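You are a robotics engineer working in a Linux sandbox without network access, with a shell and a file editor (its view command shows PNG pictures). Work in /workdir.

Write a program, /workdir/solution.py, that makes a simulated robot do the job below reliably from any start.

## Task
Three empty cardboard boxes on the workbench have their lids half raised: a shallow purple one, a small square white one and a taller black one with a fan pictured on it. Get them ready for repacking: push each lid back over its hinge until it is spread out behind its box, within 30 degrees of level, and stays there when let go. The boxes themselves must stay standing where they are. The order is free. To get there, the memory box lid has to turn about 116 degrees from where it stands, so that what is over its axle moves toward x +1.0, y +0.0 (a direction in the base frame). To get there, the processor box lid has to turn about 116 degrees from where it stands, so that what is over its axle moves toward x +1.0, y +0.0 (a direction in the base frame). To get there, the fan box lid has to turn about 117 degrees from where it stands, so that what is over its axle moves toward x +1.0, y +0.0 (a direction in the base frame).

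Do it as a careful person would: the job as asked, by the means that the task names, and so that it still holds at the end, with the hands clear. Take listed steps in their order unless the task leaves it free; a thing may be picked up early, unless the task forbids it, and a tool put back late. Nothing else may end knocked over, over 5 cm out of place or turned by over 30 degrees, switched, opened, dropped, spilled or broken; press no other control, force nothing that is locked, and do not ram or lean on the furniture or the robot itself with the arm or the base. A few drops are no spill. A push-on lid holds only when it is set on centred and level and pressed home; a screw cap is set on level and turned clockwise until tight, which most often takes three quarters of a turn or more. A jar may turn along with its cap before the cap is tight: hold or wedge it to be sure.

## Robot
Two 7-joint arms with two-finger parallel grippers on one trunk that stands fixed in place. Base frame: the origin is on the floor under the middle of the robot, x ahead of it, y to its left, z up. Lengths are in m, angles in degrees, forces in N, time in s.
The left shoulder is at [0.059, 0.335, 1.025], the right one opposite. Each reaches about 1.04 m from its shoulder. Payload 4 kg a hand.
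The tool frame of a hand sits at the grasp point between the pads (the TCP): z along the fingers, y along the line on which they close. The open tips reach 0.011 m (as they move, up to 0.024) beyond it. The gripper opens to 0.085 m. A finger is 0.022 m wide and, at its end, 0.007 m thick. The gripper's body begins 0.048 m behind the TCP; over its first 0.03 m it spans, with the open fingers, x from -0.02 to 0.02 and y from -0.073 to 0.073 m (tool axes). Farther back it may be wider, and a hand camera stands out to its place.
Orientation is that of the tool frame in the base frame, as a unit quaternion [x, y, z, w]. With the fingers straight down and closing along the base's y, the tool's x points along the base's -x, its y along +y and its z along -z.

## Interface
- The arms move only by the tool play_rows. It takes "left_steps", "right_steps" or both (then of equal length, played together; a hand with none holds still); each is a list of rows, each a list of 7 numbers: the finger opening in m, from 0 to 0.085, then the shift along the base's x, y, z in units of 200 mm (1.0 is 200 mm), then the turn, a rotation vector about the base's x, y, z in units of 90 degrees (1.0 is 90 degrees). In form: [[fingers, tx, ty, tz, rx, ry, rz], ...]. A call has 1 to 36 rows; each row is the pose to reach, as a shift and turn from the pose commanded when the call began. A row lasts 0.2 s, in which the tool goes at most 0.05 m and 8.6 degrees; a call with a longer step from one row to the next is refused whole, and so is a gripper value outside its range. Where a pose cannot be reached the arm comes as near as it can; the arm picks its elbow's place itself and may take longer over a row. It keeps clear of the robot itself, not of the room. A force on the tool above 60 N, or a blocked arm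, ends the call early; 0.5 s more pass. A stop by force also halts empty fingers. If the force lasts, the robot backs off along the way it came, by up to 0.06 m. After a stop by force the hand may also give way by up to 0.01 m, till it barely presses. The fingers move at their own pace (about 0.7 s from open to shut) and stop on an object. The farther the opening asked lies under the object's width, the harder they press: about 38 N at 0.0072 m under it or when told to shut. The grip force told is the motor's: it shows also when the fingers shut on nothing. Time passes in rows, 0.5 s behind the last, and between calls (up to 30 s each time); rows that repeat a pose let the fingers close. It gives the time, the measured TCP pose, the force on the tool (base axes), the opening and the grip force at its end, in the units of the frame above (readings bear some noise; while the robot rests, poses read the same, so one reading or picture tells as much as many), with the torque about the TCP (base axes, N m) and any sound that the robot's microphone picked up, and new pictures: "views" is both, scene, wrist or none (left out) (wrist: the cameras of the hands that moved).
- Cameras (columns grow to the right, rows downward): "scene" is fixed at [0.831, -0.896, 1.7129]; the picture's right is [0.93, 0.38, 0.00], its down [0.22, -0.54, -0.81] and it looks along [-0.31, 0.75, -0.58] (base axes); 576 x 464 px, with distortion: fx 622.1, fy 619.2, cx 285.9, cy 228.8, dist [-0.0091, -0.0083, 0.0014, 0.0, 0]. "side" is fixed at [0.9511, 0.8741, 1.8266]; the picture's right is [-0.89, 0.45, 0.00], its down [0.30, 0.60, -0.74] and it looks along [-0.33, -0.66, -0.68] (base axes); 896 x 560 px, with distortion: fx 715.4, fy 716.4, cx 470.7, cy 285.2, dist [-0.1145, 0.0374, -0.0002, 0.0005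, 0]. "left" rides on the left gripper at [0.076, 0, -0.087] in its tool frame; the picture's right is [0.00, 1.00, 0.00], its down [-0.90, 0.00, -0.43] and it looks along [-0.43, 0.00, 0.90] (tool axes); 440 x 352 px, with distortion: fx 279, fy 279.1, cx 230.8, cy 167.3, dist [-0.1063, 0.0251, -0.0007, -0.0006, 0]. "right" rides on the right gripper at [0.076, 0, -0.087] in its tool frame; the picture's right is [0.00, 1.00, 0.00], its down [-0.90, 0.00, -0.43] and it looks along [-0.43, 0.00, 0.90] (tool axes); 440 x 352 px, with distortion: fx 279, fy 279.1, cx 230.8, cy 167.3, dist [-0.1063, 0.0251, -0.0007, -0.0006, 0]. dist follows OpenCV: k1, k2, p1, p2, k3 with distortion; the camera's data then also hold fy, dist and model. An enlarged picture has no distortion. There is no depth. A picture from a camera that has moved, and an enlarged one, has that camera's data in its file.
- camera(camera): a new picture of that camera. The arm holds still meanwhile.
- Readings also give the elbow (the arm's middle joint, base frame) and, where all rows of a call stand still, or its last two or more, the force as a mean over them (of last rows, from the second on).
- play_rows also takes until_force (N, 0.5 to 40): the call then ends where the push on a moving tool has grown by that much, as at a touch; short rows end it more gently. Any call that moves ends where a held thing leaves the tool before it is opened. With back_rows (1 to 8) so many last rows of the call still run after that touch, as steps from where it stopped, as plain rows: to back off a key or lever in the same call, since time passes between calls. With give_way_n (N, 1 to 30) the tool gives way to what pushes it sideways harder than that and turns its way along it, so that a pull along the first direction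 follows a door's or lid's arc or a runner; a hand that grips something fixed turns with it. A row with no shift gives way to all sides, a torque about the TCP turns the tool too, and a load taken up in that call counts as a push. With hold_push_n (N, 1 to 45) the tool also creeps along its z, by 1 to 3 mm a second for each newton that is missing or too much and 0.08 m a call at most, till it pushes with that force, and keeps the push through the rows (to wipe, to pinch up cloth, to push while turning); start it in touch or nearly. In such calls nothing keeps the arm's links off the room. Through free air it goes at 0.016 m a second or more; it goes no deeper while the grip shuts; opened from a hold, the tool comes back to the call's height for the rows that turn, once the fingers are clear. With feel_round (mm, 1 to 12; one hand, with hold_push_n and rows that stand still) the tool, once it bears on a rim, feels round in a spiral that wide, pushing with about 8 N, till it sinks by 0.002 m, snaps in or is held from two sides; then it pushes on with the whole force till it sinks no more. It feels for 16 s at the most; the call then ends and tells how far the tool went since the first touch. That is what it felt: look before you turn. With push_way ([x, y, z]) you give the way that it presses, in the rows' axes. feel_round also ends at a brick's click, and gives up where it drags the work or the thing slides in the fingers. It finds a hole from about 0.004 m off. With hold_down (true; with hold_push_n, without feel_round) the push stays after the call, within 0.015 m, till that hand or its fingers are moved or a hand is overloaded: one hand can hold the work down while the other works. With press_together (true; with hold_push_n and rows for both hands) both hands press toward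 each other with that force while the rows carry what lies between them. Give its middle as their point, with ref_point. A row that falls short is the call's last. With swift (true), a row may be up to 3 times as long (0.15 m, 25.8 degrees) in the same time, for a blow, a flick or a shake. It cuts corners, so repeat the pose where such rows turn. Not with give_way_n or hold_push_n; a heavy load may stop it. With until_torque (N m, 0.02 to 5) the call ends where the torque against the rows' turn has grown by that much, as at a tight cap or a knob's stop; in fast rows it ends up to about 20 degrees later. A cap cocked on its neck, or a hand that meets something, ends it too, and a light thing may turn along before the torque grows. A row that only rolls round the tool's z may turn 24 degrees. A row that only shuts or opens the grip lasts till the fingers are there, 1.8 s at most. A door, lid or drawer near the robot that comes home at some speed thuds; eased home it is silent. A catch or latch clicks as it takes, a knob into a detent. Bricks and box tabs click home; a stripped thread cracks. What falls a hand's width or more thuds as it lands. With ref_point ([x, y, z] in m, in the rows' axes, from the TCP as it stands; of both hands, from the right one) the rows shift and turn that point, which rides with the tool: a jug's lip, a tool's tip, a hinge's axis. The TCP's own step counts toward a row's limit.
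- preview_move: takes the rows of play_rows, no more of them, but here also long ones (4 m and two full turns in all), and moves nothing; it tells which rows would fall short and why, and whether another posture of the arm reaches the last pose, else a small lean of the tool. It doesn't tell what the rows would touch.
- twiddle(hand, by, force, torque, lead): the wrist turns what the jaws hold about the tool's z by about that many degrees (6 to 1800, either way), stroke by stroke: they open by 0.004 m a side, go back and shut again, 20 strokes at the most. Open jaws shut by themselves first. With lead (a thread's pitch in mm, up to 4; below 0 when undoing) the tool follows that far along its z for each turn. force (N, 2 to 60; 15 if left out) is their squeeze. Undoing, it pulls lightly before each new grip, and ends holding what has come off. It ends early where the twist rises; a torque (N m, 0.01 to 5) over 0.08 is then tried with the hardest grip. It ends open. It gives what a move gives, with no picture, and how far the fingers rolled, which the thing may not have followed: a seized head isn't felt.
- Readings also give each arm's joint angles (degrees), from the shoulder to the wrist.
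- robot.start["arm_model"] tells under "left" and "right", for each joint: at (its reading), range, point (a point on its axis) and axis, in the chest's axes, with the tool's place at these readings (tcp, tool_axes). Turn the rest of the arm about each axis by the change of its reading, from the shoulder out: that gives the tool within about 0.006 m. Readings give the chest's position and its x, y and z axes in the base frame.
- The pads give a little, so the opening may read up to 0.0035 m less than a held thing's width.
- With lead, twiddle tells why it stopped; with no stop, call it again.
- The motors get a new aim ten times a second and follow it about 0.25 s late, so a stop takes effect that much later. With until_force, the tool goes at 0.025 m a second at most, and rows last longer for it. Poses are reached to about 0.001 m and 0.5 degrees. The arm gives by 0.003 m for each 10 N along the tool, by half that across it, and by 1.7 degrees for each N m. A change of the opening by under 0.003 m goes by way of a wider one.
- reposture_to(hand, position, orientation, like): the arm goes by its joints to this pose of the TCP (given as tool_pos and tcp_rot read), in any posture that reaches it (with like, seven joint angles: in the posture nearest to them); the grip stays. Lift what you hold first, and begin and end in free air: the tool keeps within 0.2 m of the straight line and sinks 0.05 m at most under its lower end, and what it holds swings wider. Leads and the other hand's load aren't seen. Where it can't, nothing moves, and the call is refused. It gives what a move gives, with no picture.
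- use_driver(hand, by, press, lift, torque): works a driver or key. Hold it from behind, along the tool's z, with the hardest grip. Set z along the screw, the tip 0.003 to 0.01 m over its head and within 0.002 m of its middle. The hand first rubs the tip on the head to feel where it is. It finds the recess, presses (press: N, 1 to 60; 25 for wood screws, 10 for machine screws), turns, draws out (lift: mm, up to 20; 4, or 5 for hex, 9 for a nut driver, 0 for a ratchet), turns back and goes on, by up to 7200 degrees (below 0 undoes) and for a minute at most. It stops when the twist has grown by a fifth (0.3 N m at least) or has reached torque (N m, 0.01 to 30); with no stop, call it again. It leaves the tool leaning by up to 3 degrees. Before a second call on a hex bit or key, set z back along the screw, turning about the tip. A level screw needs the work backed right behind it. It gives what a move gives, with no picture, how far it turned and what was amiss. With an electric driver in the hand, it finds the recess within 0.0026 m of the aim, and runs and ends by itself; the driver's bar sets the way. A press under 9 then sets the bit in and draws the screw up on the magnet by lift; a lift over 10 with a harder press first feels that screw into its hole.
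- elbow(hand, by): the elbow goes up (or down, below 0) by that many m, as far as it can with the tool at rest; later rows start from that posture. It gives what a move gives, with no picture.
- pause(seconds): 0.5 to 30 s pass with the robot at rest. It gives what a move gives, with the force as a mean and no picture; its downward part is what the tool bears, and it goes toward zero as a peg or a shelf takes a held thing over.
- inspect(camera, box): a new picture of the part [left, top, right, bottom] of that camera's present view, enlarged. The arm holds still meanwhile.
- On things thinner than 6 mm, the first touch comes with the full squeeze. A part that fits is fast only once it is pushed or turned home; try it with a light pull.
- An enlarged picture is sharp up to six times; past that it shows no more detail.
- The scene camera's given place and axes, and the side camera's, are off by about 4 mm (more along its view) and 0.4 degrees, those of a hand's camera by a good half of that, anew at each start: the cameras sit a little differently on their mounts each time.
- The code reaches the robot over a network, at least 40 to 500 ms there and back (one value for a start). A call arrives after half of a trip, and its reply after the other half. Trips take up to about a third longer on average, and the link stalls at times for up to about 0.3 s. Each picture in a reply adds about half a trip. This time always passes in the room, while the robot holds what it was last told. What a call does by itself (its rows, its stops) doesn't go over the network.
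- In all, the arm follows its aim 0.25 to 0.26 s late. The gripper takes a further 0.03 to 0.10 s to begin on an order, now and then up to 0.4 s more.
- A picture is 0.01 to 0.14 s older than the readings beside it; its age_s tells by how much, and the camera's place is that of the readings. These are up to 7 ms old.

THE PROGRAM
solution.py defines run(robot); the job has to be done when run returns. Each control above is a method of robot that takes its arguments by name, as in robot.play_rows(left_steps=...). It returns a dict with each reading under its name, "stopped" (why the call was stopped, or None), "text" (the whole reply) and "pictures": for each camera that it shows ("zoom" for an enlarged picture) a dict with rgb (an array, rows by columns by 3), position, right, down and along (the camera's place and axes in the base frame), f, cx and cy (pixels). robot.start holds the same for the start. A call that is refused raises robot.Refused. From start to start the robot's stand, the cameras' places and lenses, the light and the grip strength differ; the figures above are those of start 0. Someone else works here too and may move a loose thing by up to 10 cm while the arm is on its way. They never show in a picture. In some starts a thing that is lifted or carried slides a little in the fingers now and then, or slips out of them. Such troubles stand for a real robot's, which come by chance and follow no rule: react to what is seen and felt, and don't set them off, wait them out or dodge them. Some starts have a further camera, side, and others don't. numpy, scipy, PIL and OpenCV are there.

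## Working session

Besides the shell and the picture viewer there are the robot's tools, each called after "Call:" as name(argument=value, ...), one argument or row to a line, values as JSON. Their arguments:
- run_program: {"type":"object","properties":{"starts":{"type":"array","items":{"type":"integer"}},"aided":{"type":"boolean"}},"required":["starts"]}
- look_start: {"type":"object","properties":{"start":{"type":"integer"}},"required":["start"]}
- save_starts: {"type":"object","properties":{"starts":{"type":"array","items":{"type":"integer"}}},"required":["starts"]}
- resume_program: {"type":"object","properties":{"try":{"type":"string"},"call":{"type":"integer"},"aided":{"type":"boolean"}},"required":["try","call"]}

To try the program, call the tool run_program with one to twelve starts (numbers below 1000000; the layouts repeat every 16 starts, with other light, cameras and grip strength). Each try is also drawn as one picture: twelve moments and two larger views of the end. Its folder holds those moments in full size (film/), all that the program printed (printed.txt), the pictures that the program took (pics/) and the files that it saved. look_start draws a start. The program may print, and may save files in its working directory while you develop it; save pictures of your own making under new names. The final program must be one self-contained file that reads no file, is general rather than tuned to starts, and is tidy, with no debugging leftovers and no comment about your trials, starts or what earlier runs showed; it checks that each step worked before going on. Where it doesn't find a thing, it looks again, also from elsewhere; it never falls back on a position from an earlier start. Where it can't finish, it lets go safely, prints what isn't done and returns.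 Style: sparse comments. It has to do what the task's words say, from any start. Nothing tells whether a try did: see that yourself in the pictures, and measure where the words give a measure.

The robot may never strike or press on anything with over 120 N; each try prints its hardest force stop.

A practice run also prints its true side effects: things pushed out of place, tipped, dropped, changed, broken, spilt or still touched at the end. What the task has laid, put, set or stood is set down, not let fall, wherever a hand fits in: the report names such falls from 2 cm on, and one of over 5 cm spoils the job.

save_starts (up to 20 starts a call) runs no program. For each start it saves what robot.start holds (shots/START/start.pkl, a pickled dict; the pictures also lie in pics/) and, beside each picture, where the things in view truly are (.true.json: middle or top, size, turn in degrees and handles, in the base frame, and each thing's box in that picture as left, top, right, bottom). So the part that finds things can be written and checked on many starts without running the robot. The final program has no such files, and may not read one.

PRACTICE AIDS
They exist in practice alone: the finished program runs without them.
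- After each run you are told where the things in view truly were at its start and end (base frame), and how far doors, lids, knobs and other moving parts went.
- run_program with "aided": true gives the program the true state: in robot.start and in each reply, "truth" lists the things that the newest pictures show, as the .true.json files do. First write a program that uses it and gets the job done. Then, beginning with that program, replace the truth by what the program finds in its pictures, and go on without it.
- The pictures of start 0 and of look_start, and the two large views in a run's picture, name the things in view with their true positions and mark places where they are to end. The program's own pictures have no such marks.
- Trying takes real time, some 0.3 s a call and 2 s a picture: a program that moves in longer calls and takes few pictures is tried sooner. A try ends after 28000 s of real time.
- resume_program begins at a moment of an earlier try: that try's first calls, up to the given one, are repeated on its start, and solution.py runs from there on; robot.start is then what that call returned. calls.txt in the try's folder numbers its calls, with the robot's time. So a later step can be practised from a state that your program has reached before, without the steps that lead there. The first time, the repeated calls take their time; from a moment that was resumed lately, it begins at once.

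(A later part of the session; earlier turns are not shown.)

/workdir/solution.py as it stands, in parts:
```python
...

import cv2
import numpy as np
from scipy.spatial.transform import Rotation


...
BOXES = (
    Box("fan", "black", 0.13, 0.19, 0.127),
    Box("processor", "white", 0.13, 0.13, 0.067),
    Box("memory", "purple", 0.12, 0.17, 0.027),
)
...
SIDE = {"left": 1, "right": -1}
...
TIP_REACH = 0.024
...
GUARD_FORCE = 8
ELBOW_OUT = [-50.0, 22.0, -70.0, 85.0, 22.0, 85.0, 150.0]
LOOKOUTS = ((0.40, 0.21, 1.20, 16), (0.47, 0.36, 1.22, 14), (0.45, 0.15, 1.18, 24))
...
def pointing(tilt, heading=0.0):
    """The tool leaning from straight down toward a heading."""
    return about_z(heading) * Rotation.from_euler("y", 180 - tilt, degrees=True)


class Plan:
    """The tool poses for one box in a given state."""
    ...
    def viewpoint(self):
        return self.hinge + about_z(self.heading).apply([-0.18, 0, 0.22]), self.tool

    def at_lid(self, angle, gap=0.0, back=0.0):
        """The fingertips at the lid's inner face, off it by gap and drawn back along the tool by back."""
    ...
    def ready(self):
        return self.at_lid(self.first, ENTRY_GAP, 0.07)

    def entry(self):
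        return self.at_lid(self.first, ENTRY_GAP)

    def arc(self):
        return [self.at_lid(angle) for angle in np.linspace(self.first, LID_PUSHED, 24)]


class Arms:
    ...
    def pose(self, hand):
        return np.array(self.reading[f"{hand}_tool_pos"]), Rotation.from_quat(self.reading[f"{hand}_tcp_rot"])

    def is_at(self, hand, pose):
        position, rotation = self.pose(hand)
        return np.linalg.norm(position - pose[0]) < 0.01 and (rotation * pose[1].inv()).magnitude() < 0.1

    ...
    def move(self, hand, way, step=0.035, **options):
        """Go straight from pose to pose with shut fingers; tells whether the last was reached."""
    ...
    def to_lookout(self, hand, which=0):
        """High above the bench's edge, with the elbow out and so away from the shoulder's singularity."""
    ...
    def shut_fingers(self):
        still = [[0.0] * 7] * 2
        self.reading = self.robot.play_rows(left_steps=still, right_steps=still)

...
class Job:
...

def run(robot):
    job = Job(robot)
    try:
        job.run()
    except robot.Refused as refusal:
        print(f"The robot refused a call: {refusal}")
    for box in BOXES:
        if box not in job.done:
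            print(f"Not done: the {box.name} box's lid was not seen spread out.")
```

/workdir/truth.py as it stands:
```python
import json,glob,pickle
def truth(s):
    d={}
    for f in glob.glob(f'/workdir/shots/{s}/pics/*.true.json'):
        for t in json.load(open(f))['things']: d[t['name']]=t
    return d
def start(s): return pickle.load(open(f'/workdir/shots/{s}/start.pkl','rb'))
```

```bash
cd /workdir; cat > kin.py <<'E'
import numpy as np
from truth import start
from solution import *
np.set_printoptions(precision=0,suppress=True,linewidth=200)
M=start(0)['arm_model']; C=np.array([0,0,1.0248])
def fk(h,q):
    m=M[h]; R=np.eye(3); t=np.zeros(3); ax=[];pt=[]
    for i in range(7):
        a=R@np.array(m['axis'][i]); p=R@np.array(m['point'][i])+t; ax.append(a);pt.append(p)
        r=Rotation.from_rotvec(a*np.radians(q[i]-m['at'][i])).as_matrix(); R=r@R; t=r@(t-p)+p
    P=R@np.array(m['tcp'])+t; Q=R@np.array(m['tool_axes']).T
    J=np.array([np.r_[np.cross(a,P-p),a] for a,p in zip(ax,pt)]).T
    return P+C,Rotation.from_matrix(Q),J,pt[3]+C
def ik(h,q,pose,n=40):
    q=np.array(q,float); p0,r0,_,_=fk(h,q); rv=(pose[1]*r0.inv()).as_rotvec()
    for k in list(range(1,n+1))+[n]*3:
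        P,Q,J,_=fk(h,q); e=np.r_[p0+(pose[0]-p0)*k/n-P,(Rotation.from_rotvec(rv*k/n)*r0*Q.inv()).as_rotvec()]
        q+=np.degrees(J.T@np.linalg.solve(J@J.T+1e-6*np.eye(6),e))
    return q
if __name__=='__main__':
  for like in ([-67,11,-107,82.5,20.7,88,142.6],[-65,25,-115,83,38,98,132],[-60,35,-115,83,48,108,125],[-55,45,-115,83,55,115,120]):
    print('like',like)
    for h,b,st in (('right',BOXES[0],[.56,-.2,.78,0,54]),('right',BOXES[0],[.61,-.25,.78,0,54]),('left',BOXES[1],[.52,.35,.78,0,54]),('left',BOXES[2],[.61,.03,.78,0,54])):
        x,y,z,t=LOOKOUTS[0]; q=ik(h,like,(np.array([x,SIDE[h]*y,z]),pointing(t))); out=[q]; pl=Plan(b,np.array(st),h)
        for p in (pl.viewpoint(),pl.ready(),pl.arc()[-1]): q=ik(h,q,p); out.append(q)
        print(' ',b.name,*out,fk(h,q)[3]*100)
E
python kin.py
```

```text
like [-67, 11, -107, 82.5, 20.7, 88, 142.6]
  fan [ -68.   11. -108.   83.   21.   88.  142.] [-72.  -8. -92.  95.   4.  63. 150.] [-101.  -17. -108.  101.  -12.   50.  168.] [-142.  -45. -131.   73.  -35.   53.  184.] [ 29. -13. 132.]
  fan [ -68.   11. -108.   83.   21.   88.  142.] [-30.  15. -71.  89.  35.  72. 122.] [-28.  24. -65.  95.  44.  63. 118.] [-10.  52. -52.  62.  58.  66. 128.] [ 38. -40. 129.]
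  processor [ -68.   11. -108.   83.   21.   88.  142.] [ -82.    9. -112.  111.   31.   61.  115.] [-54.  14. -73. 117.  41.  47. 114.] [-24.  46. -50.  89.  63.  53. 108.] [ 33.  46. 132.]
  memory [ -68.   11. -108.   83.   21.   88.  142.] [  7.  29. -59.  91.  50.  67. 103.] [  8.  39. -52.  91.  59.  59. 100.] [ 11.  63. -47.  56.  63.  61. 122.] [ 43.  27. 122.]
like [-65, 25, -115, 83, 38, 98, 132]
  fan [ -54.   21. -110.   83.   33.   94.  130.] [-43.  16. -94.  95.  38.  74. 117.] [-32.  24. -80. 101.  47.  65. 112.] [-13.  51. -61.  73.  64.  66. 122.] [ 37. -41. 130.]
  fan [ -54.   21. -110.   83.   33.   94.  130.] [-34.  22. -83.  89.  43.  77. 115.] [-32.  29. -76.  95.  52.  69. 112.] [-13.  56. -61.  61.  66.  70. 125.] [ 39. -41. 127.]
  processor [ -54.   21. -110.   83.   33.   94.  130.] [ -67.   17. -107.  111.   41.   68.  104.] [-58.  23. -86. 117.  52.  55. 103.] [-28.  50. -59.  89.  71.  59. 105.] [ 34.  49. 130.]
  memory [ -54.   21. -110.   83.   33.   94.  130.] [  4.  33. -66.  91.  55.  71.  99.] [  5.  42. -59.  91.  64.  64.  97.] [  9.  65. -53.  56.  69.  64. 121.] [ 44.  28. 120.]
like [-60, 35, -115, 83, 48, 108, 125]
  fan [ -45.   28. -115.   83.   41.  100.  120.] [ -38.   26. -102.   95.   49.   83.  107.] [-33.  33. -91. 101.  57.  74. 104.] [-15.  56. -71.  73.  73.  73. 119.] [ 39. -43. 127.]
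  fan [ -45.   28. -115.   83.   41.  100.  120.] [-34.  30. -94.  89.  53.  85. 107.] [-34.  37. -87.  95.  61.  77. 106.] [-15.  60. -71.  61.  75.  76. 123.] [ 41. -43. 124.]
  processor [ -45.   28. -115.   83.   41.  100.  120.] [ -57.   27. -109.  111.   50.   78.   93.] [-56.  35. -97. 117.  62.  69.  92.] [-31.  57. -71.  89.  79.  68. 102.] [ 35.  52. 126.]
  memory [ -45.   28. -115.   83.   41.  100.  120.] [  1.  38. -75.  91.  61.  77.  95.] [  2.  47. -68.  91.  70.  70.  94.] [  8.  68. -61.  56.  77.  68. 119.] [ 45.  29. 119.]
like [-55, 45, -115, 83, 55, 115, 120]
  fan [ -39.   34. -119.   83.   48.  106.  113.] [ -33.   34. -108.   95.   56.   91.  100.] [-31.  41. -99. 101.  64.  84.  98.] [-16.  61. -80.  73.  80.  79. 117.] [ 41. -44. 124.]
  fan [ -39.   34. -119.   83.   48.  106.  113.] [ -31.   37. -102.   89.   60.   93.  101.] [-33.  45. -96.  95.  68.  86. 101.] [-15.  64. -80.  61.  82.  81. 122.] [ 42. -44. 122.]
  processor [ -39.   34. -119.   83.   48.  106.  113.] [ -50.   35. -113.  111.   56.   87.   85.] [ -53.   44. -104.  117.   68.   80.   86.] [-33.  63. -80.  89.  86.  77. 100.] [ 37.  54. 122.]
  memory [ -39.   34. -119.   83.   48.  106.  113.] [ -0.  43. -83.  91.  67.  83.  92.] [  1.  52. -76.  91.  76.  77.  92.] [  6.  71. -69.  56.  83.  72. 118.] [ 45.  30. 117.]
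```

```bash
cd /workdir; python - <<'E'
s=open('solution.py').read()
s=s.replace("[-50.0, 22.0, -70.0, 85.0, 22.0, 85.0, 150.0]","[-45.0, 28.0, -115.0, 83.0, 41.0, 100.0, 120.0]").replace("magnitude() < 0.1","magnitude() < 0.04")
s=s.replace("import cv2\nimport numpy as np\n","import cv2\nimport numpy as np\nnp.set_printoptions(suppress=True)  # DBG\n")
open('main.py','w').write(s)
h='''

def run(robot):
    job = Job(robot); A=job.arms
    rng=np.random.default_rng(int(robot.start['pictures']['scene']['position'][0]*1e4))
    A.shut_fingers(); job.survey(); old=dict(job.states)
    for box in BOXES:
        st=old[box]; hand="left" if st[Y]>-0.05 else "right"; pl=Plan(box,st,hand)
        A.move(hand,[pl.viewpoint(),pl.ready()]); A.move(hand,[pl.entry()],0.015)
        top=rng.uniform(78,100)
        A.move(hand,[pl.at_lid(a) for a in np.linspace(54,top,12)]); A.move(hand,[pl.at_lid(top,0.03),pl.ready()])
        # drag the box by a finger inside it
        sg={'fan':-1,'processor':1,'memory':rng.choice([-1,1])}[box.name]
        q=pointing(10,pl.heading); z=st[Z]+max(box.height-0.03,0.012)+TIP_REACH
        p=np.array([st[X]-rng.uniform(0.0,0.03),st[Y]+sg*(box.width/2-0.035),z])
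        up=np.array([0,0,0.1])
        A.move(hand,[(p+up,q),(p,q)],0.02)
        d=np.array([0,sg*(0.03+{'fan':0.07,'processor':0.08,'memory':0.03}[box.name]),0])
        A.move(hand,[(p+d,q)],0.005)
        A.move(hand,[(p+d*0.85,q),(p+d*0.85+up+[-0.02,0,0.04],q)],0.015)
        A.to_lookout(hand)
    real=job.survey; first=[True]
    def survey():
        if first: first.pop(); return
        real()
    job.survey=survey
    job.run()
    print('done',[b.name for b in job.done])
'''
open('solution.py','w').write(s+h)
E
```

```text
(no output)
```

Call:
run_program(
  starts=[16,17],
)

```text
start 16: the program ran to its end; ended at 256 s after 81 calls; force stops 0; side effects: box fans was pushed out of place; box cpu was pushed out of place; picture: runs/008_start16/film.png
truly, at the start (base frame, m): memory box lid middle [0.586, 0.08, 0.857], turned to 54.2 degrees (shut 0.0, open 170.0); processor box lid middle [0.548, 0.35, 0.9], turned to 53.9 degrees (shut 0.0, open 170.0); fan box lid middle [0.587, -0.2, 0.96], turned to 53.0 degrees (shut 0.0, open 170.0); fan box middle [0.56, -0.2, 0.843], turned -90.0 degrees; memory box middle [0.56, 0.08, 0.793], turned -90.0 degrees
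truly, at the end (base frame, m): memory box lid middle [0.677, 0.114, 0.816], turned to 170.0 degrees (shut 0.0, open 170.0); processor box lid middle [0.635, 0.401, 0.857], turned to 170.0 degrees (shut 0.0, open 170.0); fan box lid middle [0.683, -0.269, 0.917], turned to 170.0 degrees (shut 0.0, open 170.0); fan box middle [0.554, -0.285, 0.843], turned -83.0 degrees; processor box middle [0.51, 0.434, 0.813], turned -105.0 degrees
truly, parts that move: memory box lid turns from 0 (shut) to 170 (open) degrees: 54.2 at the start, 54.2 to 170 on the way, 170 at the end; processor box lid turns from 0 (shut) to 170 (open) degrees: 53.9 at the start, 53.9 to 170 on the way, 170 at the end; fan box lid turns from 0 (shut) to 170 (open) degrees: 53 at the start, 53 to 170 on the way, 170 at the end; spare plug latch turns from 0 (shut) to 14 (open) degrees: -0 at the start, -0 to -0 on the way, -0 at the end; power button slides from 0 (shut) to 2 (open) mm: -0 at the start, -0 to -0 on the way, -0 at the end; bench socket switch turns from -12 (shut) to 12 (open) degrees: -12 at the start, -12 to -12 on the way, -12 at the end; power supply switch turns from -12 (shut) to 12 (open) degrees: -12 at the start, -12 to -12 on the way, -12 at the end
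BG lookout left [-45.4, 28.6, -115.0, 82.8, 41.6, 100.4, 120.1]
DBG look fan None [-37.9, 26.3, -101.7, 95.2, 48.7, 83.2, 106.8]
DBG lookout right [-45.6, 28.2, -114.8, 82.8, 41.4, 100.2, 120.5]
DBG look processor [  0.512   0.431   0.78  -14.988  70.774] [-57.8, 26.9, -112.0, 108.7, 49.8, 80.7, 93.4]
DBG look processor [  0.509   0.431   0.78  -14.416  72.535] [-65.9, 38.2, -98.7, 115.8, 63.6, 72.8, 92.1]
DBG push True None [-34.4, 56.4, -71.8, 90.4, 80.3, 71.9, 93.0]
DBG look processor [  0.512   0.43    0.78  -15.055 169.812] [-57.3, 29.1, -106.3, 109.3, 52.7, 81.7, 86.1]
DBG lookout left [-46.1, 27.5, -114.1, 82.6, 40.5, 99.7, 121.2]
DBG look memory [ 0.557  0.116  0.78  -0.943 80.799] [-9.6, 28.9, -79.4, 103.9, 55.3, 69.7, 93.1]
DBG look memory [ 0.558  0.116  0.78  -1.515 80.382] [-12.9, 37.7, -72.8, 108.1, 66.4, 60.9, 93.9]
DBG push True None [-5.6, 60.1, -60.6, 79.0, 76.2, 59.8, 112.7]
DBG look memory [  0.557   0.115   0.78   -1.392 168.769] [-21.5, 26.6, -85.4, 107.9, 53.5, 66.4, 99.4]
DBG lookout left [-46.7, 27.6, -114.6, 82.9, 40.8, 99.3, 121.2]
DBG survey fan [ 0.554 -0.289  0.78   6.762 90.084]
DBG survey processor None
DBG survey memory [  0.557   0.116   0.78   -1.565 168.622]
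DBG lookout left [-56.3, 35.3, -110.1, 70.4, 46.7, 106.1, 145.1]
DBG lookout right [-56.3, 35.3, -109.8, 70.1, 46.4, 106.2, 145.6]
DBG survey fan [ 0.554 -0.289  0.78   6.762 90.084]
DBG survey processor [  0.509   0.431   0.78  -14.737 168.749]
DBG survey memory [  0.557   0.116   0.78   -1.565 168.622]
DBG look fan [ 0.554 -0.288  0.78   7.065 91.085] [-49.5, 20.9, -101.7, 96.9, 43.9, 80.3, 106.6]
DBG look fan [ 0.554 -0.288  0.78   7.079 84.634] [-48.2, 29.0, -91.9, 103.7, 52.7, 70.7, 107.2]
DBG push True None [-20.1, 52.5, -67.5, 75.4, 69.7, 71.2, 113.9]
DBG look fan [  0.554  -0.289   0.78    7.211 168.   ] [-50.4, 21.4, -102.8, 97.2, 44.2, 80.2, 107.1]
DBG lookout right [-45.4, 28.6, -115.1, 82.8, 41.7, 100.4, 120.0]
DBG lookout left [-46.2, 27.3, -113.8, 82.4, 40.3, 99.7, 121.6]
DBG survey fan [  0.555  -0.289   0.78    6.889 168.833]
DBG survey processor None
DBG survey memory [  0.558   0.116   0.78   -1.265 168.484]
DBG lookout left [-55.9, 35.4, -110.0, 70.1, 46.8, 106.5, 145.1]
DBG lookout right [-56.4, 35.4, -110.4, 70.5, 46.9, 106.1, 145.1]
DBG survey fan [  0.555  -0.289   0.78    6.889 168.833]
DBG survey processor [  0.508   0.431   0.78  -14.937 168.   ]
DBG survey memory [  0.558   0.116   0.78   -1.265 168.484]
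done ['memory', 'processor', 'fan']

start 17: the program ran to its end; ended at 256 s after 98 calls; force stops 0; side effects: box cpu was pushed out of place; box fans was pushed out of place; picture: runs/008_start17/film.png
truly, at the start (base frame, m): memory box lid middle [0.636, 0.03, 0.857], turned to 54.2 degrees (shut 0.0, open 170.0); processor box lid middle [0.598, 0.3, 0.9], turned to 53.9 degrees (shut 0.0, open 170.0); fan box lid middle [0.637, -0.25, 0.96], turned to 53.0 degrees (shut 0.0, open 170.0); fan box middle [0.61, -0.25, 0.843], turned -90.0 degrees; memory box middle [0.61, 0.03, 0.793], turned -90.0 degrees
truly, at the end (base frame, m): memory box lid middle [0.725, -0.004, 0.816], turned to 170.0 degrees (shut 0.0, open 170.0); processor box lid middle [0.609, 0.382, 0.91], turned to 74.4 degrees (shut 0.0, open 170.0); fan box lid middle [0.722, -0.307, 0.917], turned to 170.0 degrees (shut 0.0, open 170.0); fan box middle [0.595, -0.33, 0.843], turned -80.0 degrees; memory box middle [0.606, -0.011, 0.793], turned -87.0 degrees
truly, parts that move: memory box lid turns from 0 (shut) to 170 (open) degrees: 54.2 at the start, 54.2 to 170 on the way, 170 at the end; processor box lid turns from 0 (shut) to 170 (open) degrees: 53.9 at the start, 53.9 to 75.8 on the way, 74.4 at the end; fan box lid turns from 0 (shut) to 170 (open) degrees: 53 at the start, 53 to 170 on the way, 170 at the end; spare plug latch turns from 0 (shut) to 14 (open) degrees: -0 at the start, -0 to -0 on the way, -0 at the end; six-pin plug latch turns from 0 (shut) to 14 (open) degrees: -0 at the start, -0 to -0 on the way, -0 at the end; bench socket switch turns from -12 (shut) to 12 (open) degrees: -12 at the start, -12 to -12 on the way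, -12 at the end
6.3, 145.4]
DBG lookout right [-56.3, 35.4, -110.3, 70.4, 46.8, 106.2, 145.0]
DBG survey fan [ 0.592 -0.331  0.779 11.137 85.178]
DBG survey processor None
DBG survey memory [  0.603  -0.013   0.779   3.541 170.002]
DBG lookout left [-32.3, 24.7, -100.4, 84.7, 46.5, 88.6, 116.5]
DBG lookout right [-32.4, 24.4, -99.9, 84.5, 45.9, 88.4, 117.3]
DBG survey fan [ 0.592 -0.331  0.779 11.137 85.178]
DBG survey processor None
DBG survey memory [  0.603  -0.013   0.779   3.541 170.002]
DBG look fan [ 0.594 -0.33   0.779 10.353 85.496] [-42.2, 25.9, -94.0, 91.7, 48.8, 83.5, 104.6]
DBG look fan [ 0.595 -0.331  0.779 11.204 84.477] [-46.9, 34.1, -88.5, 98.2, 57.5, 74.1, 107.4]
DBG push True None [-19.1, 56.3, -67.3, 67.0, 72.1, 74.4, 115.3]
DBG look fan [  0.594  -0.331   0.779  10.609 169.996] [-43.0, 25.7, -94.6, 92.0, 49.0, 83.4, 105.2]
DBG lookout right [-45.6, 28.6, -115.4, 83.0, 41.7, 100.3, 119.8]
DBG lookout left [-45.4, 28.6, -114.9, 82.7, 41.5, 100.4, 120.1]
DBG survey fan [  0.592  -0.332   0.779  10.725 169.392]
DBG survey processor None
DBG survey memory [  0.603  -0.012   0.779   3.305 169.762]
DBG lookout left [-56.4, 35.5, -110.5, 70.4, 46.9, 106.3, 145.2]
DBG lookout right [-56.5, 35.4, -110.3, 70.5, 46.8, 106.0, 145.0]
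DBG survey fan [  0.592  -0.332   0.779  10.725 169.392]
DBG survey processor None
DBG survey memory [  0.603  -0.012   0.779   3.305 169.762]
DBG lookout left [-32.4, 24.2, -99.8, 84.5, 46.0, 88.4, 117.1]
DBG lookout right [-32.1, 24.6, -99.9, 84.5, 46.1, 88.7, 117.0]
DBG survey fan [  0.592  -0.332   0.779  10.725 169.392]
DBG survey processor None
DBG survey memory [  0.603  -0.012   0.779   3.305 169.762]
DBG lookout left [-45.7, 28.8, -115.5, 83.0, 41.7, 100.4, 120.0]
DBG lookout right [-45.3, 28.6, -115.0, 82.7, 41.7, 100.6, 119.9]
DBG survey fan [  0.592  -0.331   0.779  10.592 169.63 ]
DBG survey processor None
DBG survey memory [  0.603  -0.012   0.779   3.1   170.   ]
DBG lookout left [-56.4, 35.4, -110.3, 70.4, 46.8, 106.1, 145.3]
DBG lookout right [-56.6, 35.5, -110.7, 70.6, 46.9, 106.1, 144.9]
DBG survey fan [  0.592  -0.331   0.779  10.592 169.63 ]
DBG survey processor None
DBG survey memory [  0.603  -0.012   0.779   3.1   170.   ]
DBG lookout left [-32.3, 24.2, -99.4, 84.2, 45.5, 88.4, 117.4]
DBG lookout right [-32.3, 24.7, -100.1, 84.3, 46.1, 88.7, 116.9]
DBG survey fan [  0.592  -0.331   0.779  10.592 169.63 ]
DBG survey processor None
DBG survey memory [  0.603  -0.012   0.779   3.1   170.   ]
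done ['fan', 'memory']
```

```bash
cd /workdir && ls && wc -l main.py solution.py && cat main.py
```

```text
bias.py
col.py
data.py
ev.pkl
ev.py
gather.py
gather2.py
kin.py
m_left.png
m_right.png
m_scene.png
main.py
pics
runs
shots
show.py
solution.py
start0
truth.py
vision.py
z.png
  500 main.py
  528 solution.py
 1028 total
"""Push the half-raised lids of three boxes back until they lie spread out behind them.

Each box is found by fitting its outline and colours to the hand cameras' pictures.
The shut fingertips then go under its lid and follow the lid's arc over the hinge.
"""
from dataclasses import dataclass

import cv2
import numpy as np
np.set_printoptions(suppress=True)  # DBG
from scipy.spatial.transform import Rotation


@dataclass(frozen=True)
class Box:
    name: str
    colour: str
    depth: float
    width: float
    height: float


# Tallest first, so that no high lid stands beside the hand at the lower ones.
BOXES = (
    Box("fan", "black", 0.13, 0.19, 0.127),
    Box("processor", "white", 0.13, 0.13, 0.067),
    Box("memory", "purple", 0.12, 0.17, 0.027),
)
WALL = 0.003

# A box's state: the middle of its foot, its yaw, and its lid's angle (0 is shut, 180 level behind).
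X, Y, Z, YAW, LID = range(5)
LID_LOW = 25
LID_HALF = 55
LID_SPREAD = 156
LID_PUSHED = 162

EDGE_BINS = 12
EDGE_PAR = 0.33

SIDE = {"left": 1, "right": -1}
SHOULDER = np.array([0.059, 0.335])
TIP_REACH = 0.024
TIP_HALF = 0.011
TILT = 24
UNDER_LID = 0.028
ENTRY_GAP = 0.025
GUARD_FORCE = 8
ELBOW_OUT = [-45.0, 28.0, -115.0, 83.0, 41.0, 100.0, 120.0]
LOOKOUTS = ((0.40, 0.21, 1.20, 16), (0.47, 0.36, 1.22, 14), (0.45, 0.15, 1.18, 24))
ROUNDS = 3
TRIES = 3


def ramp(value, low, high):
    return np.clip((value - low) / (high - low), 0, 1)


def tones(rgb):
    """Brightness, redness and blueness on a log scale."""
    red, green, blue = np.moveaxis(np.log(rgb), -1, 0)
    return np.stack([(red + green + blue) / 3, red - green, blue - green], -1)


class View:
    """A hand camera's picture as maps of edge strength and of colour."""

    def __init__(self, picture):
        self.position = np.asarray(picture["position"], float)
        self.axes = np.array([picture[k] for k in ("right", "down", "along")], float)
        self.focal = np.array([picture["f"], picture.get("fy", picture["f"])])
        self.centre = np.array([picture["cx"], picture["cy"]])
        self.dist = np.asarray(picture.get("dist", np.zeros(5)), float)
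        rgb = np.asarray(picture["rgb"], np.float32)

        # The shut fingers hide part of the picture; their links serve as a neutral grey.
        row, col = np.indices(rgb.shape[:2])
        side = np.abs(col - self.centre[0]) / self.focal[0]
        down = (row - self.centre[1]) / self.focal[1]
        tips = (down > 0.05) & (side < 0.15)
        links = down > 0.25 + 0.55 * np.maximum(0, side - 0.36)
        self.free = ~(tips | links)
        grey = rgb[(down > 0.34) & (down < 0.47) & (side < 0.125)].mean(0)

        self.colours = self._colour_maps(tones(cv2.GaussianBlur(rgb, (0, 0), 1.2) + 2) - tones(grey + 2))
        self.sharp = self._edge_maps(tones(cv2.GaussianBlur(rgb, (0, 0), 0.9) + 12) * np.float32([1, 3, 3]))
        spread = np.ones((7, 7), np.uint8)
        self.broad = np.stack([cv2.GaussianBlur(cv2.dilate(m, spread), (0, 0), 2.5) for m in self.sharp])

    def _colour_maps(self, tone):
        light, red, blue = np.moveaxis(tone, 2, 0)
        warm = red - blue
        bench = np.percentile(warm[self.free & (light >= np.median(light[self.free]))], 30)
        purple = ramp(red + blue, 0.02, 0.15)
        return {
            "purple": purple,
            "card": (1 - purple) * ramp(warm - bench, 0.02, 0.09),
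            "white": (1 - purple) * ramp(warm, 0.22, 0.10) * ramp(light, 1.0, 1.3),
            "black": (1 - purple) * ramp(warm, 0.36, 0.24) * ramp(light, 1.45, 1.15),
        }

    @staticmethod
    def _edge_maps(tone):
        """One map for each direction in which an edge may run."""
        gx = cv2.Sobel(tone, cv2.CV_32F, 1, 0, scale=1 / 8)
        gy = cv2.Sobel(tone, cv2.CV_32F, 0, 1, scale=1 / 8)
        cos2 = cv2.GaussianBlur((gx * gx - gy * gy).sum(2), (0, 0), 0.8)
        sin2 = cv2.GaussianBlur((2 * gx * gy).sum(2), (0, 0), 0.8)
        power = np.hypot(cos2, sin2) + 1e-12
        slope = np.sqrt(power)
        ridge = slope / cv2.dilate(slope, np.ones((5, 5), np.uint8))
        strength = ridge * slope / (slope + 0.02)
        turns = 2 * np.pi * np.arange(EDGE_BINS) / EDGE_BINS
        match = [np.maximum(0, -(cos2 * np.cos(t) + sin2 * np.sin(t)) / power) ** 3 for t in turns]
        return (strength * np.stack(match)).astype(np.float32)

    def project(self, points):
        local = (points - self.position) @ self.axes.T
        flat = local[..., :2] / np.maximum(local[..., 2:], 0.02)
        r2 = np.minimum((flat ** 2).sum(-1, keepdims=True), 2.0)
        return flat * (1 + self.dist[0] * r2 + self.dist[1] * r2 ** 2) * self.focal + self.centre

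    def pixels(self, uv):
        """Row and column of each picture point, and whether it can be seen there."""
        rows, cols = self.free.shape
        col, row = np.moveaxis(np.rint(uv).astype(int), -1, 0)
        inside = (col > 1) & (col < cols - 2) & (row > 1) & (row < rows - 2)
        row, col = np.clip(row, 0, rows - 1), np.clip(col, 0, cols - 1)
        return row, col, inside & self.free[row, col]


class Sketch:
    """Many guesses at one box's state, compared with one view."""

    def __init__(self, box, states, view):
        self.box, self.states, self.view = box, states, view
        yaw, lid = np.radians(states[:, YAW]), np.radians(states[:, LID])
        zero = np.zeros(len(states))
        self.frame = np.stack([np.stack([np.cos(yaw), np.sin(yaw), zero], 1),
                               np.stack([-np.sin(yaw), np.cos(yaw), zero], 1),
                               np.stack([zero, zero, zero + 1], 1)], 1)
        self.eye = np.einsum("nij,nj->ni", self.frame, view.position - states[:, :3])
        self.hinge = np.array([box.depth / 2, 0, box.height])
        self.along = np.stack([-np.cos(lid), zero, np.sin(lid)], 1)
        self.inward = np.stack([-np.sin(lid), zero, -np.cos(lid)], 1)
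        self.eye_side = ((self.eye - self.hinge) * self.inward).sum(1)

    def _project(self, points):
        return self.view.project(points @ self.frame + self.states[:, None, :3])

    def _not_behind_lid(self, points):
        side = ((points - self.hinge) * self.inward[:, None]).sum(2)
        eye_side = self.eye_side[:, None]
        crosses = side * eye_side < -1e-5
        share = side / np.where(crosses, side - eye_side, 1)
        hit = points + share[..., None] * (self.eye[:, None] - points) - self.hinge
        out = (hit * self.along[:, None]).sum(2)
        return ~(crosses & (out > 0) & (out < self.box.depth) & (np.abs(hit[..., 1]) < self.box.width / 2))

    def _edge(self, start, end, maps, count):
        start, end = (np.broadcast_to(p, self.eye.shape)[:, None] for p in (start, end))
        nodes = start + np.linspace(0.04, 0.96, count + 1)[:, None] * (end - start)
        uv = self._project(nodes)
        step = np.diff(uv, axis=1)
        row, col, seen = self.view.pixels(uv[:, 1:] - step / 2)
        turn = np.rint(np.arctan2(step[..., 1], step[..., 0]) / np.pi * EDGE_BINS).astype(int)
        seen &= self._not_behind_lid((nodes[:, 1:] + nodes[:, :-1]) / 2)
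        length = np.linalg.norm(step, axis=2) * seen
        return np.stack([(maps[turn % EDGE_BINS, row, col] * length).sum(1), length.sum(1)])

    def _face(self, corner, first, second, colour):
        corner, first, second = (np.broadcast_to(p, self.eye.shape)[:, None] for p in (corner, first, second))
        s, t = np.meshgrid(np.linspace(0.08, 0.92, 6), np.linspace(0.15, 0.85, 4))
        points = corner + s.reshape(-1, 1) * first + t.reshape(-1, 1) * second
        uv = self._project(points)
        a, b = uv[:, 5] - uv[:, 0], uv[:, 18] - uv[:, 0]
        size = np.sqrt(np.abs(a[:, 0] * b[:, 1] - a[:, 1] * b[:, 0]))
        row, col, seen = self.view.pixels(uv)
        weight = (seen & self._not_behind_lid(points)) * size[:, None] / s.size
        return np.stack([(self.view.colours[colour][row, col] * weight).sum(1), weight.sum(1)])

    def wall_colour(self):
        a, b, h = self.box.depth / 2, self.box.width / 2, self.box.height
        return self._face((-a, -b, 0), (0, 2 * b, 0), (0, 0, h), self.box.colour) * (self.eye[:, 0] < -a)

    def inside_colour(self):
        a, b, h = self.box.depth / 2, self.box.width / 2, self.box.height
        return self._face((-a, -b, h - WALL), (0, 2 * b, 0), (2 * a, 0, 0), "card")

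    def lid_colour(self):
        face = (self.hinge - (0, self.box.width / 2, 0), (0, self.box.width, 0), self.along * self.box.depth)
        return np.where(self.eye_side > 0, self._face(*face, "card"), self._face(*face, self.box.colour))

    def body_edges(self, maps, count):
        a, b, h = self.box.depth / 2, (self.box.width - WALL) / 2, self.box.height
        front = self.eye[:, 0] < -a
        total = self._edge((-a, -b, h), (-a, b, h), maps, count)
        total += self._edge((a, -b, h), (a, b, h), maps, count)
        total += self._edge((-a, -b, 0), (-a, b, 0), maps, count) * front
        for y in (-b, b):
            facing = self.eye[:, 1] / y > 1
            total += self._edge((-a, y, h), (a, y, h), maps, count)
            total += self._edge((-a, y, 0), (a, y, 0), maps, count) * facing
            total += self._edge((-a, y, 0), (-a, y, h), maps, count // 2) * (front | facing)
            total += self._edge((a, y, 0), (a, y, h), maps, count // 2) * facing
        return total

    def lid_edges(self, maps, count):
        half = np.array([0, self.box.width / 2, 0])
        rim = self.hinge + self.along * self.box.depth
        total = self._edge(rim - half, rim + half, maps, count)
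        for side in (-half, half):
            total += self._edge(self.hinge + side, rim + side, maps, count)
        # A lid that is shut or seen edge-on has no outline but the body's, which is counted already.
        return total * ramp(np.abs(self.eye_side), 0, 0.04) * ramp(self.states[:, LID], 10, 35)


def excess(tally, par):
    return tally[0] - par * tally[1]


def share(tally):
    return tally[0, 0] / max(tally[1, 0], 1e-6)


def evidence(box, states, views, sharp):
    total = np.zeros(len(states))
    for view in views:
        sketch = Sketch(box, states, view)
        maps, count, par = (view.sharp, 14, EDGE_PAR) if sharp else (view.broad, 8, EDGE_PAR + 0.15)
        total += excess(sketch.body_edges(maps, count) + sketch.lid_edges(maps, count), par)
        total += excess(2 * sketch.wall_colour() + sketch.inside_colour() + sketch.lid_colour(), 0.5)
    return total


def polish(box, state, views, spread, sharp, rng):
    """Cross-entropy search for the best state near the given one."""
    mean, cov = state, np.diag(np.square(spread))
    best, top = state, -np.inf
    for _ in range(7):
        states = np.vstack([best, rng.multivariate_normal(mean, cov, 120)])
        states[:, LID] = np.clip(states[:, LID], 0, 180)
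        score = evidence(box, states, views, sharp)
        order = np.argsort(-score)[:16]
        best, top = states[order[0]], score[order[0]]
        offsets = states[order] - mean
        mean, cov = states[order].mean(0), 0.2 * cov + 0.8 * offsets.T @ offsets / len(order)
    return best, top


def with_best_lid(box, state, views, sharp):
    states = np.tile(state, (91, 1))
    states[:, LID] = np.linspace(0, 180, len(states))
    return states[np.argmax(evidence(box, states, views, sharp))]


def candidates(box, views, xs, ys, zs, count):
    """The few most promising, mutually distinct states on a grid."""
    grid = np.meshgrid(xs, ys, zs, [0.0], [90.0], indexing="ij")
    states = np.stack(grid, -1).reshape(-1, 5)
    colour = sum(excess(Sketch(box, states, v).wall_colour(), 0.3) for v in views)
    states = states[np.argsort(-colour)[:len(states) // 6]]
    yaws = np.arange(-40, 41, 10)
    states = np.repeat(states, len(yaws), 0)
    states[:, YAW] = np.resize(yaws, len(states))
    score = np.zeros(len(states))
    for view in views:
        sketch = Sketch(box, states, view)
        score += excess(sketch.body_edges(view.broad, 6), EDGE_PAR + 0.15)
        score += excess(2 * sketch.wall_colour() + sketch.inside_colour(), 0.5)
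    picked = []
    for _ in range(count):
        state = states[np.argmax(score)]
        picked.append(state)
        near = np.linalg.norm(states[:, :3] - state[:3], axis=1) < 0.035
        score[near & (np.abs(states[:, YAW] - state[YAW]) < 15)] = -np.inf
    return picked


def plausible(box, state, views):
    sketches = [Sketch(box, state[None], view) for view in views]
    outline = sum(s.body_edges(s.view.sharp, 14) for s in sketches)
    wall = share(sum(s.wall_colour() for s in sketches))
    if outline[1, 0] < 280 or wall < 0.6:
        return False
    if state[LID] < LID_LOW:
        return share(outline) > 0.52 and share(sum(s.lid_colour() for s in sketches)) > 0.3
    return share(outline) > 0.45 and share(sum(s.inside_colour() for s in sketches)) > 0.7


def find(box, views, xs, ys, zs):
    """The box's state within the given ranges, or None where the pictures don't show it."""
    rng = np.random.default_rng(0)
    free = np.array([1, 1, len(zs) > 1, 1, 1])
    results = []
    for state in candidates(box, views, xs, ys, zs, 3):
        state = with_best_lid(box, state, views, False)
        state, _ = polish(box, state, views, free * (0.012, 0.01, 0.012, 5, 8), False, rng)
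        state = with_best_lid(box, state, views, False)
        results.append(polish(box, state, views, free * (0.004, 0.003, 0.004, 1.5, 4), True, rng))
    state = with_best_lid(box, max(results, key=lambda r: r[1])[0], views, True)
    state, _ = polish(box, state, views, free * (0.002, 0.0015, 0.002, 0.7, 2), True, rng)
    return state if plausible(box, state, views) else None


def about_z(degrees):
    return Rotation.from_euler("z", degrees, degrees=True)


def pointing(tilt, heading=0.0):
    """The tool leaning from straight down toward a heading."""
    return about_z(heading) * Rotation.from_euler("y", 180 - tilt, degrees=True)


class Plan:
    """The tool poses for one box in a given state."""

    def __init__(self, box, state, hand):
        self.box, self.state, self.hand = box, state, hand
        side = SIDE[hand]
        self.frame = about_z(state[YAW])
        self.hinge = state[:3] + self.frame.apply([box.depth / 2, 0, box.height])
        # Heading outward of the line from the shoulder keeps the last joint off its limit.
        bearing = np.degrees(np.arctan2(side * state[Y] - SHOULDER[1], state[X] - SHOULDER[0]))
        self.heading = side * max(side * state[YAW], bearing + 22)
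        self.tool = pointing(TILT, self.heading)
        self.first = float(np.clip(state[LID], LID_LOW, LID_HALF))

    def viewpoint(self):
        return self.hinge + about_z(self.heading).apply([-0.18, 0, 0.22]), self.tool

    def at_lid(self, angle, gap=0.0, back=0.0):
        """The fingertips at the lid's inner face, off it by gap and drawn back along the tool by back."""
        sin, cos = np.sin(np.radians(angle)), np.cos(np.radians(angle))
        along, inward = self.frame.apply([[-cos, 0, sin], [-sin, 0, -cos]])
        across, _, ahead = self.tool.as_matrix().T
        gap += TIP_HALF * abs(across @ inward)
        tip = self.hinge + along * (self.box.depth - UNDER_LID) + inward * gap
        return tip - ahead * (TIP_REACH + back), self.tool

    def ready(self):
        return self.at_lid(self.first, ENTRY_GAP, 0.07)

    def entry(self):
        return self.at_lid(self.first, ENTRY_GAP)

    def arc(self):
        return [self.at_lid(angle) for angle in np.linspace(self.first, LID_PUSHED, 24)]


class Arms:
    def __init__(self, robot):
        self.robot = robot
        self.reading = robot.start

    def pose(self, hand):
        return np.array(self.reading[f"{hand}_tool_pos"]), Rotation.from_quat(self.reading[f"{hand}_tcp_rot"])

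    def is_at(self, hand, pose):
        position, rotation = self.pose(hand)
        return np.linalg.norm(position - pose[0]) < 0.01 and (rotation * pose[1].inv()).magnitude() < 0.04

    def rows(self, hand, poses):
        position, rotation = self.pose(hand)
        rows = [[0, *(p - position) / 0.2, *(r * rotation.inv()).as_rotvec(degrees=True) / 90] for p, r in poses]
        return {f"{hand}_steps": np.array(rows).tolist()}

    def move(self, hand, way, step=0.035, **options):
        """Go straight from pose to pose with shut fingers; tells whether the last was reached."""
        poses = [self.pose(hand)]
        for goal, aim in way:
            position, rotation = poses[-1]
            turn = (aim * rotation.inv()).as_rotvec()
            count = 1 + int(max(np.linalg.norm(goal - position) / step, np.degrees(np.linalg.norm(turn)) / 6))
            for part in np.arange(1, count + 1) / count:
                poses.append((position + part * (goal - position), Rotation.from_rotvec(part * turn) * rotation))
        for first in range(1, len(poses), 36):
            batch = poses[first:first + 36]
            self.reading = self.robot.play_rows(**self.rows(hand, batch), **options)
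            if self.reading["stopped"] or not self.is_at(hand, batch[-1]):
                return False
        return True

    def draw_back(self, hand, by):
        position, rotation = self.pose(hand)
        return self.move(hand, [(position - rotation.apply([0, 0, by]), rotation)], 0.02)

    def to_lookout(self, hand, which=0):
        """High above the bench's edge, with the elbow out and so away from the shoulder's singularity."""
        x, y, z, tilt = LOOKOUTS[which]
        goal, aim = np.array([x, SIDE[hand] * y, z]), pointing(tilt)
        if self.is_at(hand, (goal, aim)):
            return
        position, rotation = self.pose(hand)
        if position[2] < z - 0.08:
            self.move(hand, [(np.array([min(position[0], x + 0.1), position[1], z - 0.05]), rotation)])
        try:
            self.reading = self.robot.reposture_to(
                hand=hand, position=goal.tolist(), orientation=aim.as_quat().tolist(), like=ELBOW_OUT)
        except self.robot.Refused as refusal:
            print("DBG refused", refusal)
            self.move(hand, [(goal, aim)])
        print("DBG lookout", hand, self.reading[f"{hand}_joint angles"])

    def shut_fingers(self):
        still = [[0.0] * 7] * 2
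        self.reading = self.robot.play_rows(left_steps=still, right_steps=still)

    def view(self, hand):
        return View(self.robot.camera(camera=hand)["pictures"][hand])


class Job:
    def __init__(self, robot):
        self.arms = Arms(robot)
        self.bench = None
        self.states = {}
        self.done = set()

    def survey(self):
        """Find all boxes anew, from further lookouts where one is missing."""
        self.states = {}
        xs, ys = np.arange(0.36, 0.86, 0.015), np.arange(-0.6, 0.6, 0.015)
        for which in range(len(LOOKOUTS)):
            for hand in SIDE:
                self.arms.to_lookout(hand, which)
            views = [self.arms.view(hand) for hand in SIDE]
            zs = np.arange(0.69, 0.88, 0.03) if self.bench is None else [self.bench]
            for box in BOXES:
                state = self.states.get(box)
                if state is None:
                    state = find(box, views, xs, ys, zs)
                if state is not None:
                    self.states[box] = state
                print("DBG survey", box.name, None if state is None else state.round(3))
            if len(self.states) == len(BOXES):
                break
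        if self.bench is None and self.states:
            self.bench = np.median([state[Z] for state in self.states.values()])

    def look(self, plan, pose):
        """Go to a pose by the box and find it again, for it may have been moved."""
        if not self.arms.move(plan.hand, [pose]):
            print("DBG short", self.arms.reading["stopped"], self.arms.reading[f"{plan.hand}_joint angles"])
            return None
        around = np.arange(-0.13, 0.135, 0.01)
        views = [self.arms.view(plan.hand)]
        state = find(plan.box, views, plan.state[X] + around, plan.state[Y] + around, [self.bench])
        print("DBG look", plan.box.name, None if state is None else state.round(3), self.arms.reading[f"{plan.hand}_joint angles"])
        return state

    def push(self, plan):
        entered = self.arms.move(plan.hand, [plan.ready(), plan.entry()], 0.01, until_force=GUARD_FORCE)
        if entered:
            ok = self.arms.move(plan.hand, plan.arc(), until_force=GUARD_FORCE)
            print("DBG push", ok, self.arms.reading["stopped"], self.arms.reading[f"{plan.hand}_joint angles"])
        self.arms.draw_back(plan.hand, 0.1)

    def open_lid(self, box):
        """Look, push and look again; tells whether the lid was seen to stay spread out."""
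        hand = "left" if self.states[box][Y] > -0.05 else "right"
        plan = Plan(box, self.states[box], hand)
        for tries in range(TRIES + 1):
            state = self.look(plan, plan.viewpoint())
            if state is None or state[LID] >= LID_SPREAD or state[LID] < LID_LOW or tries == TRIES:
                break
            plan = Plan(box, state, hand)
            closer = self.look(plan, plan.ready())
            if closer is not None and unmoved(state, closer):
                self.push(Plan(box, closer, hand))
        self.arms.to_lookout(hand)
        return state is not None and state[LID] >= LID_SPREAD

    def run(self):
        self.arms.shut_fingers()
        self.survey()
        for _ in range(ROUNDS):
            for box in BOXES:
                if box not in self.done and box in self.states and self.open_lid(box):
                    self.done.add(box)
            self.survey()
            self.done -= {box for box, state in self.states.items() if state[LID] < LID_SPREAD}
            if len(self.done) == len(BOXES):
                return


def unmoved(before, after):
    change = np.abs(after - before)
    return change[:3].max() < 0.012 and change[YAW] < 6 and after[LID] > min(before[LID], LID_HALF) - 10


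def run(robot):
    job = Job(robot)
    try:
        job.run()
    except robot.Refused as refusal:
        print(f"The robot refused a call: {refusal}")
    for box in BOXES:
        if box not in job.done:
            print(f"Not done: the {box.name} box's lid was not seen spread out.")
```

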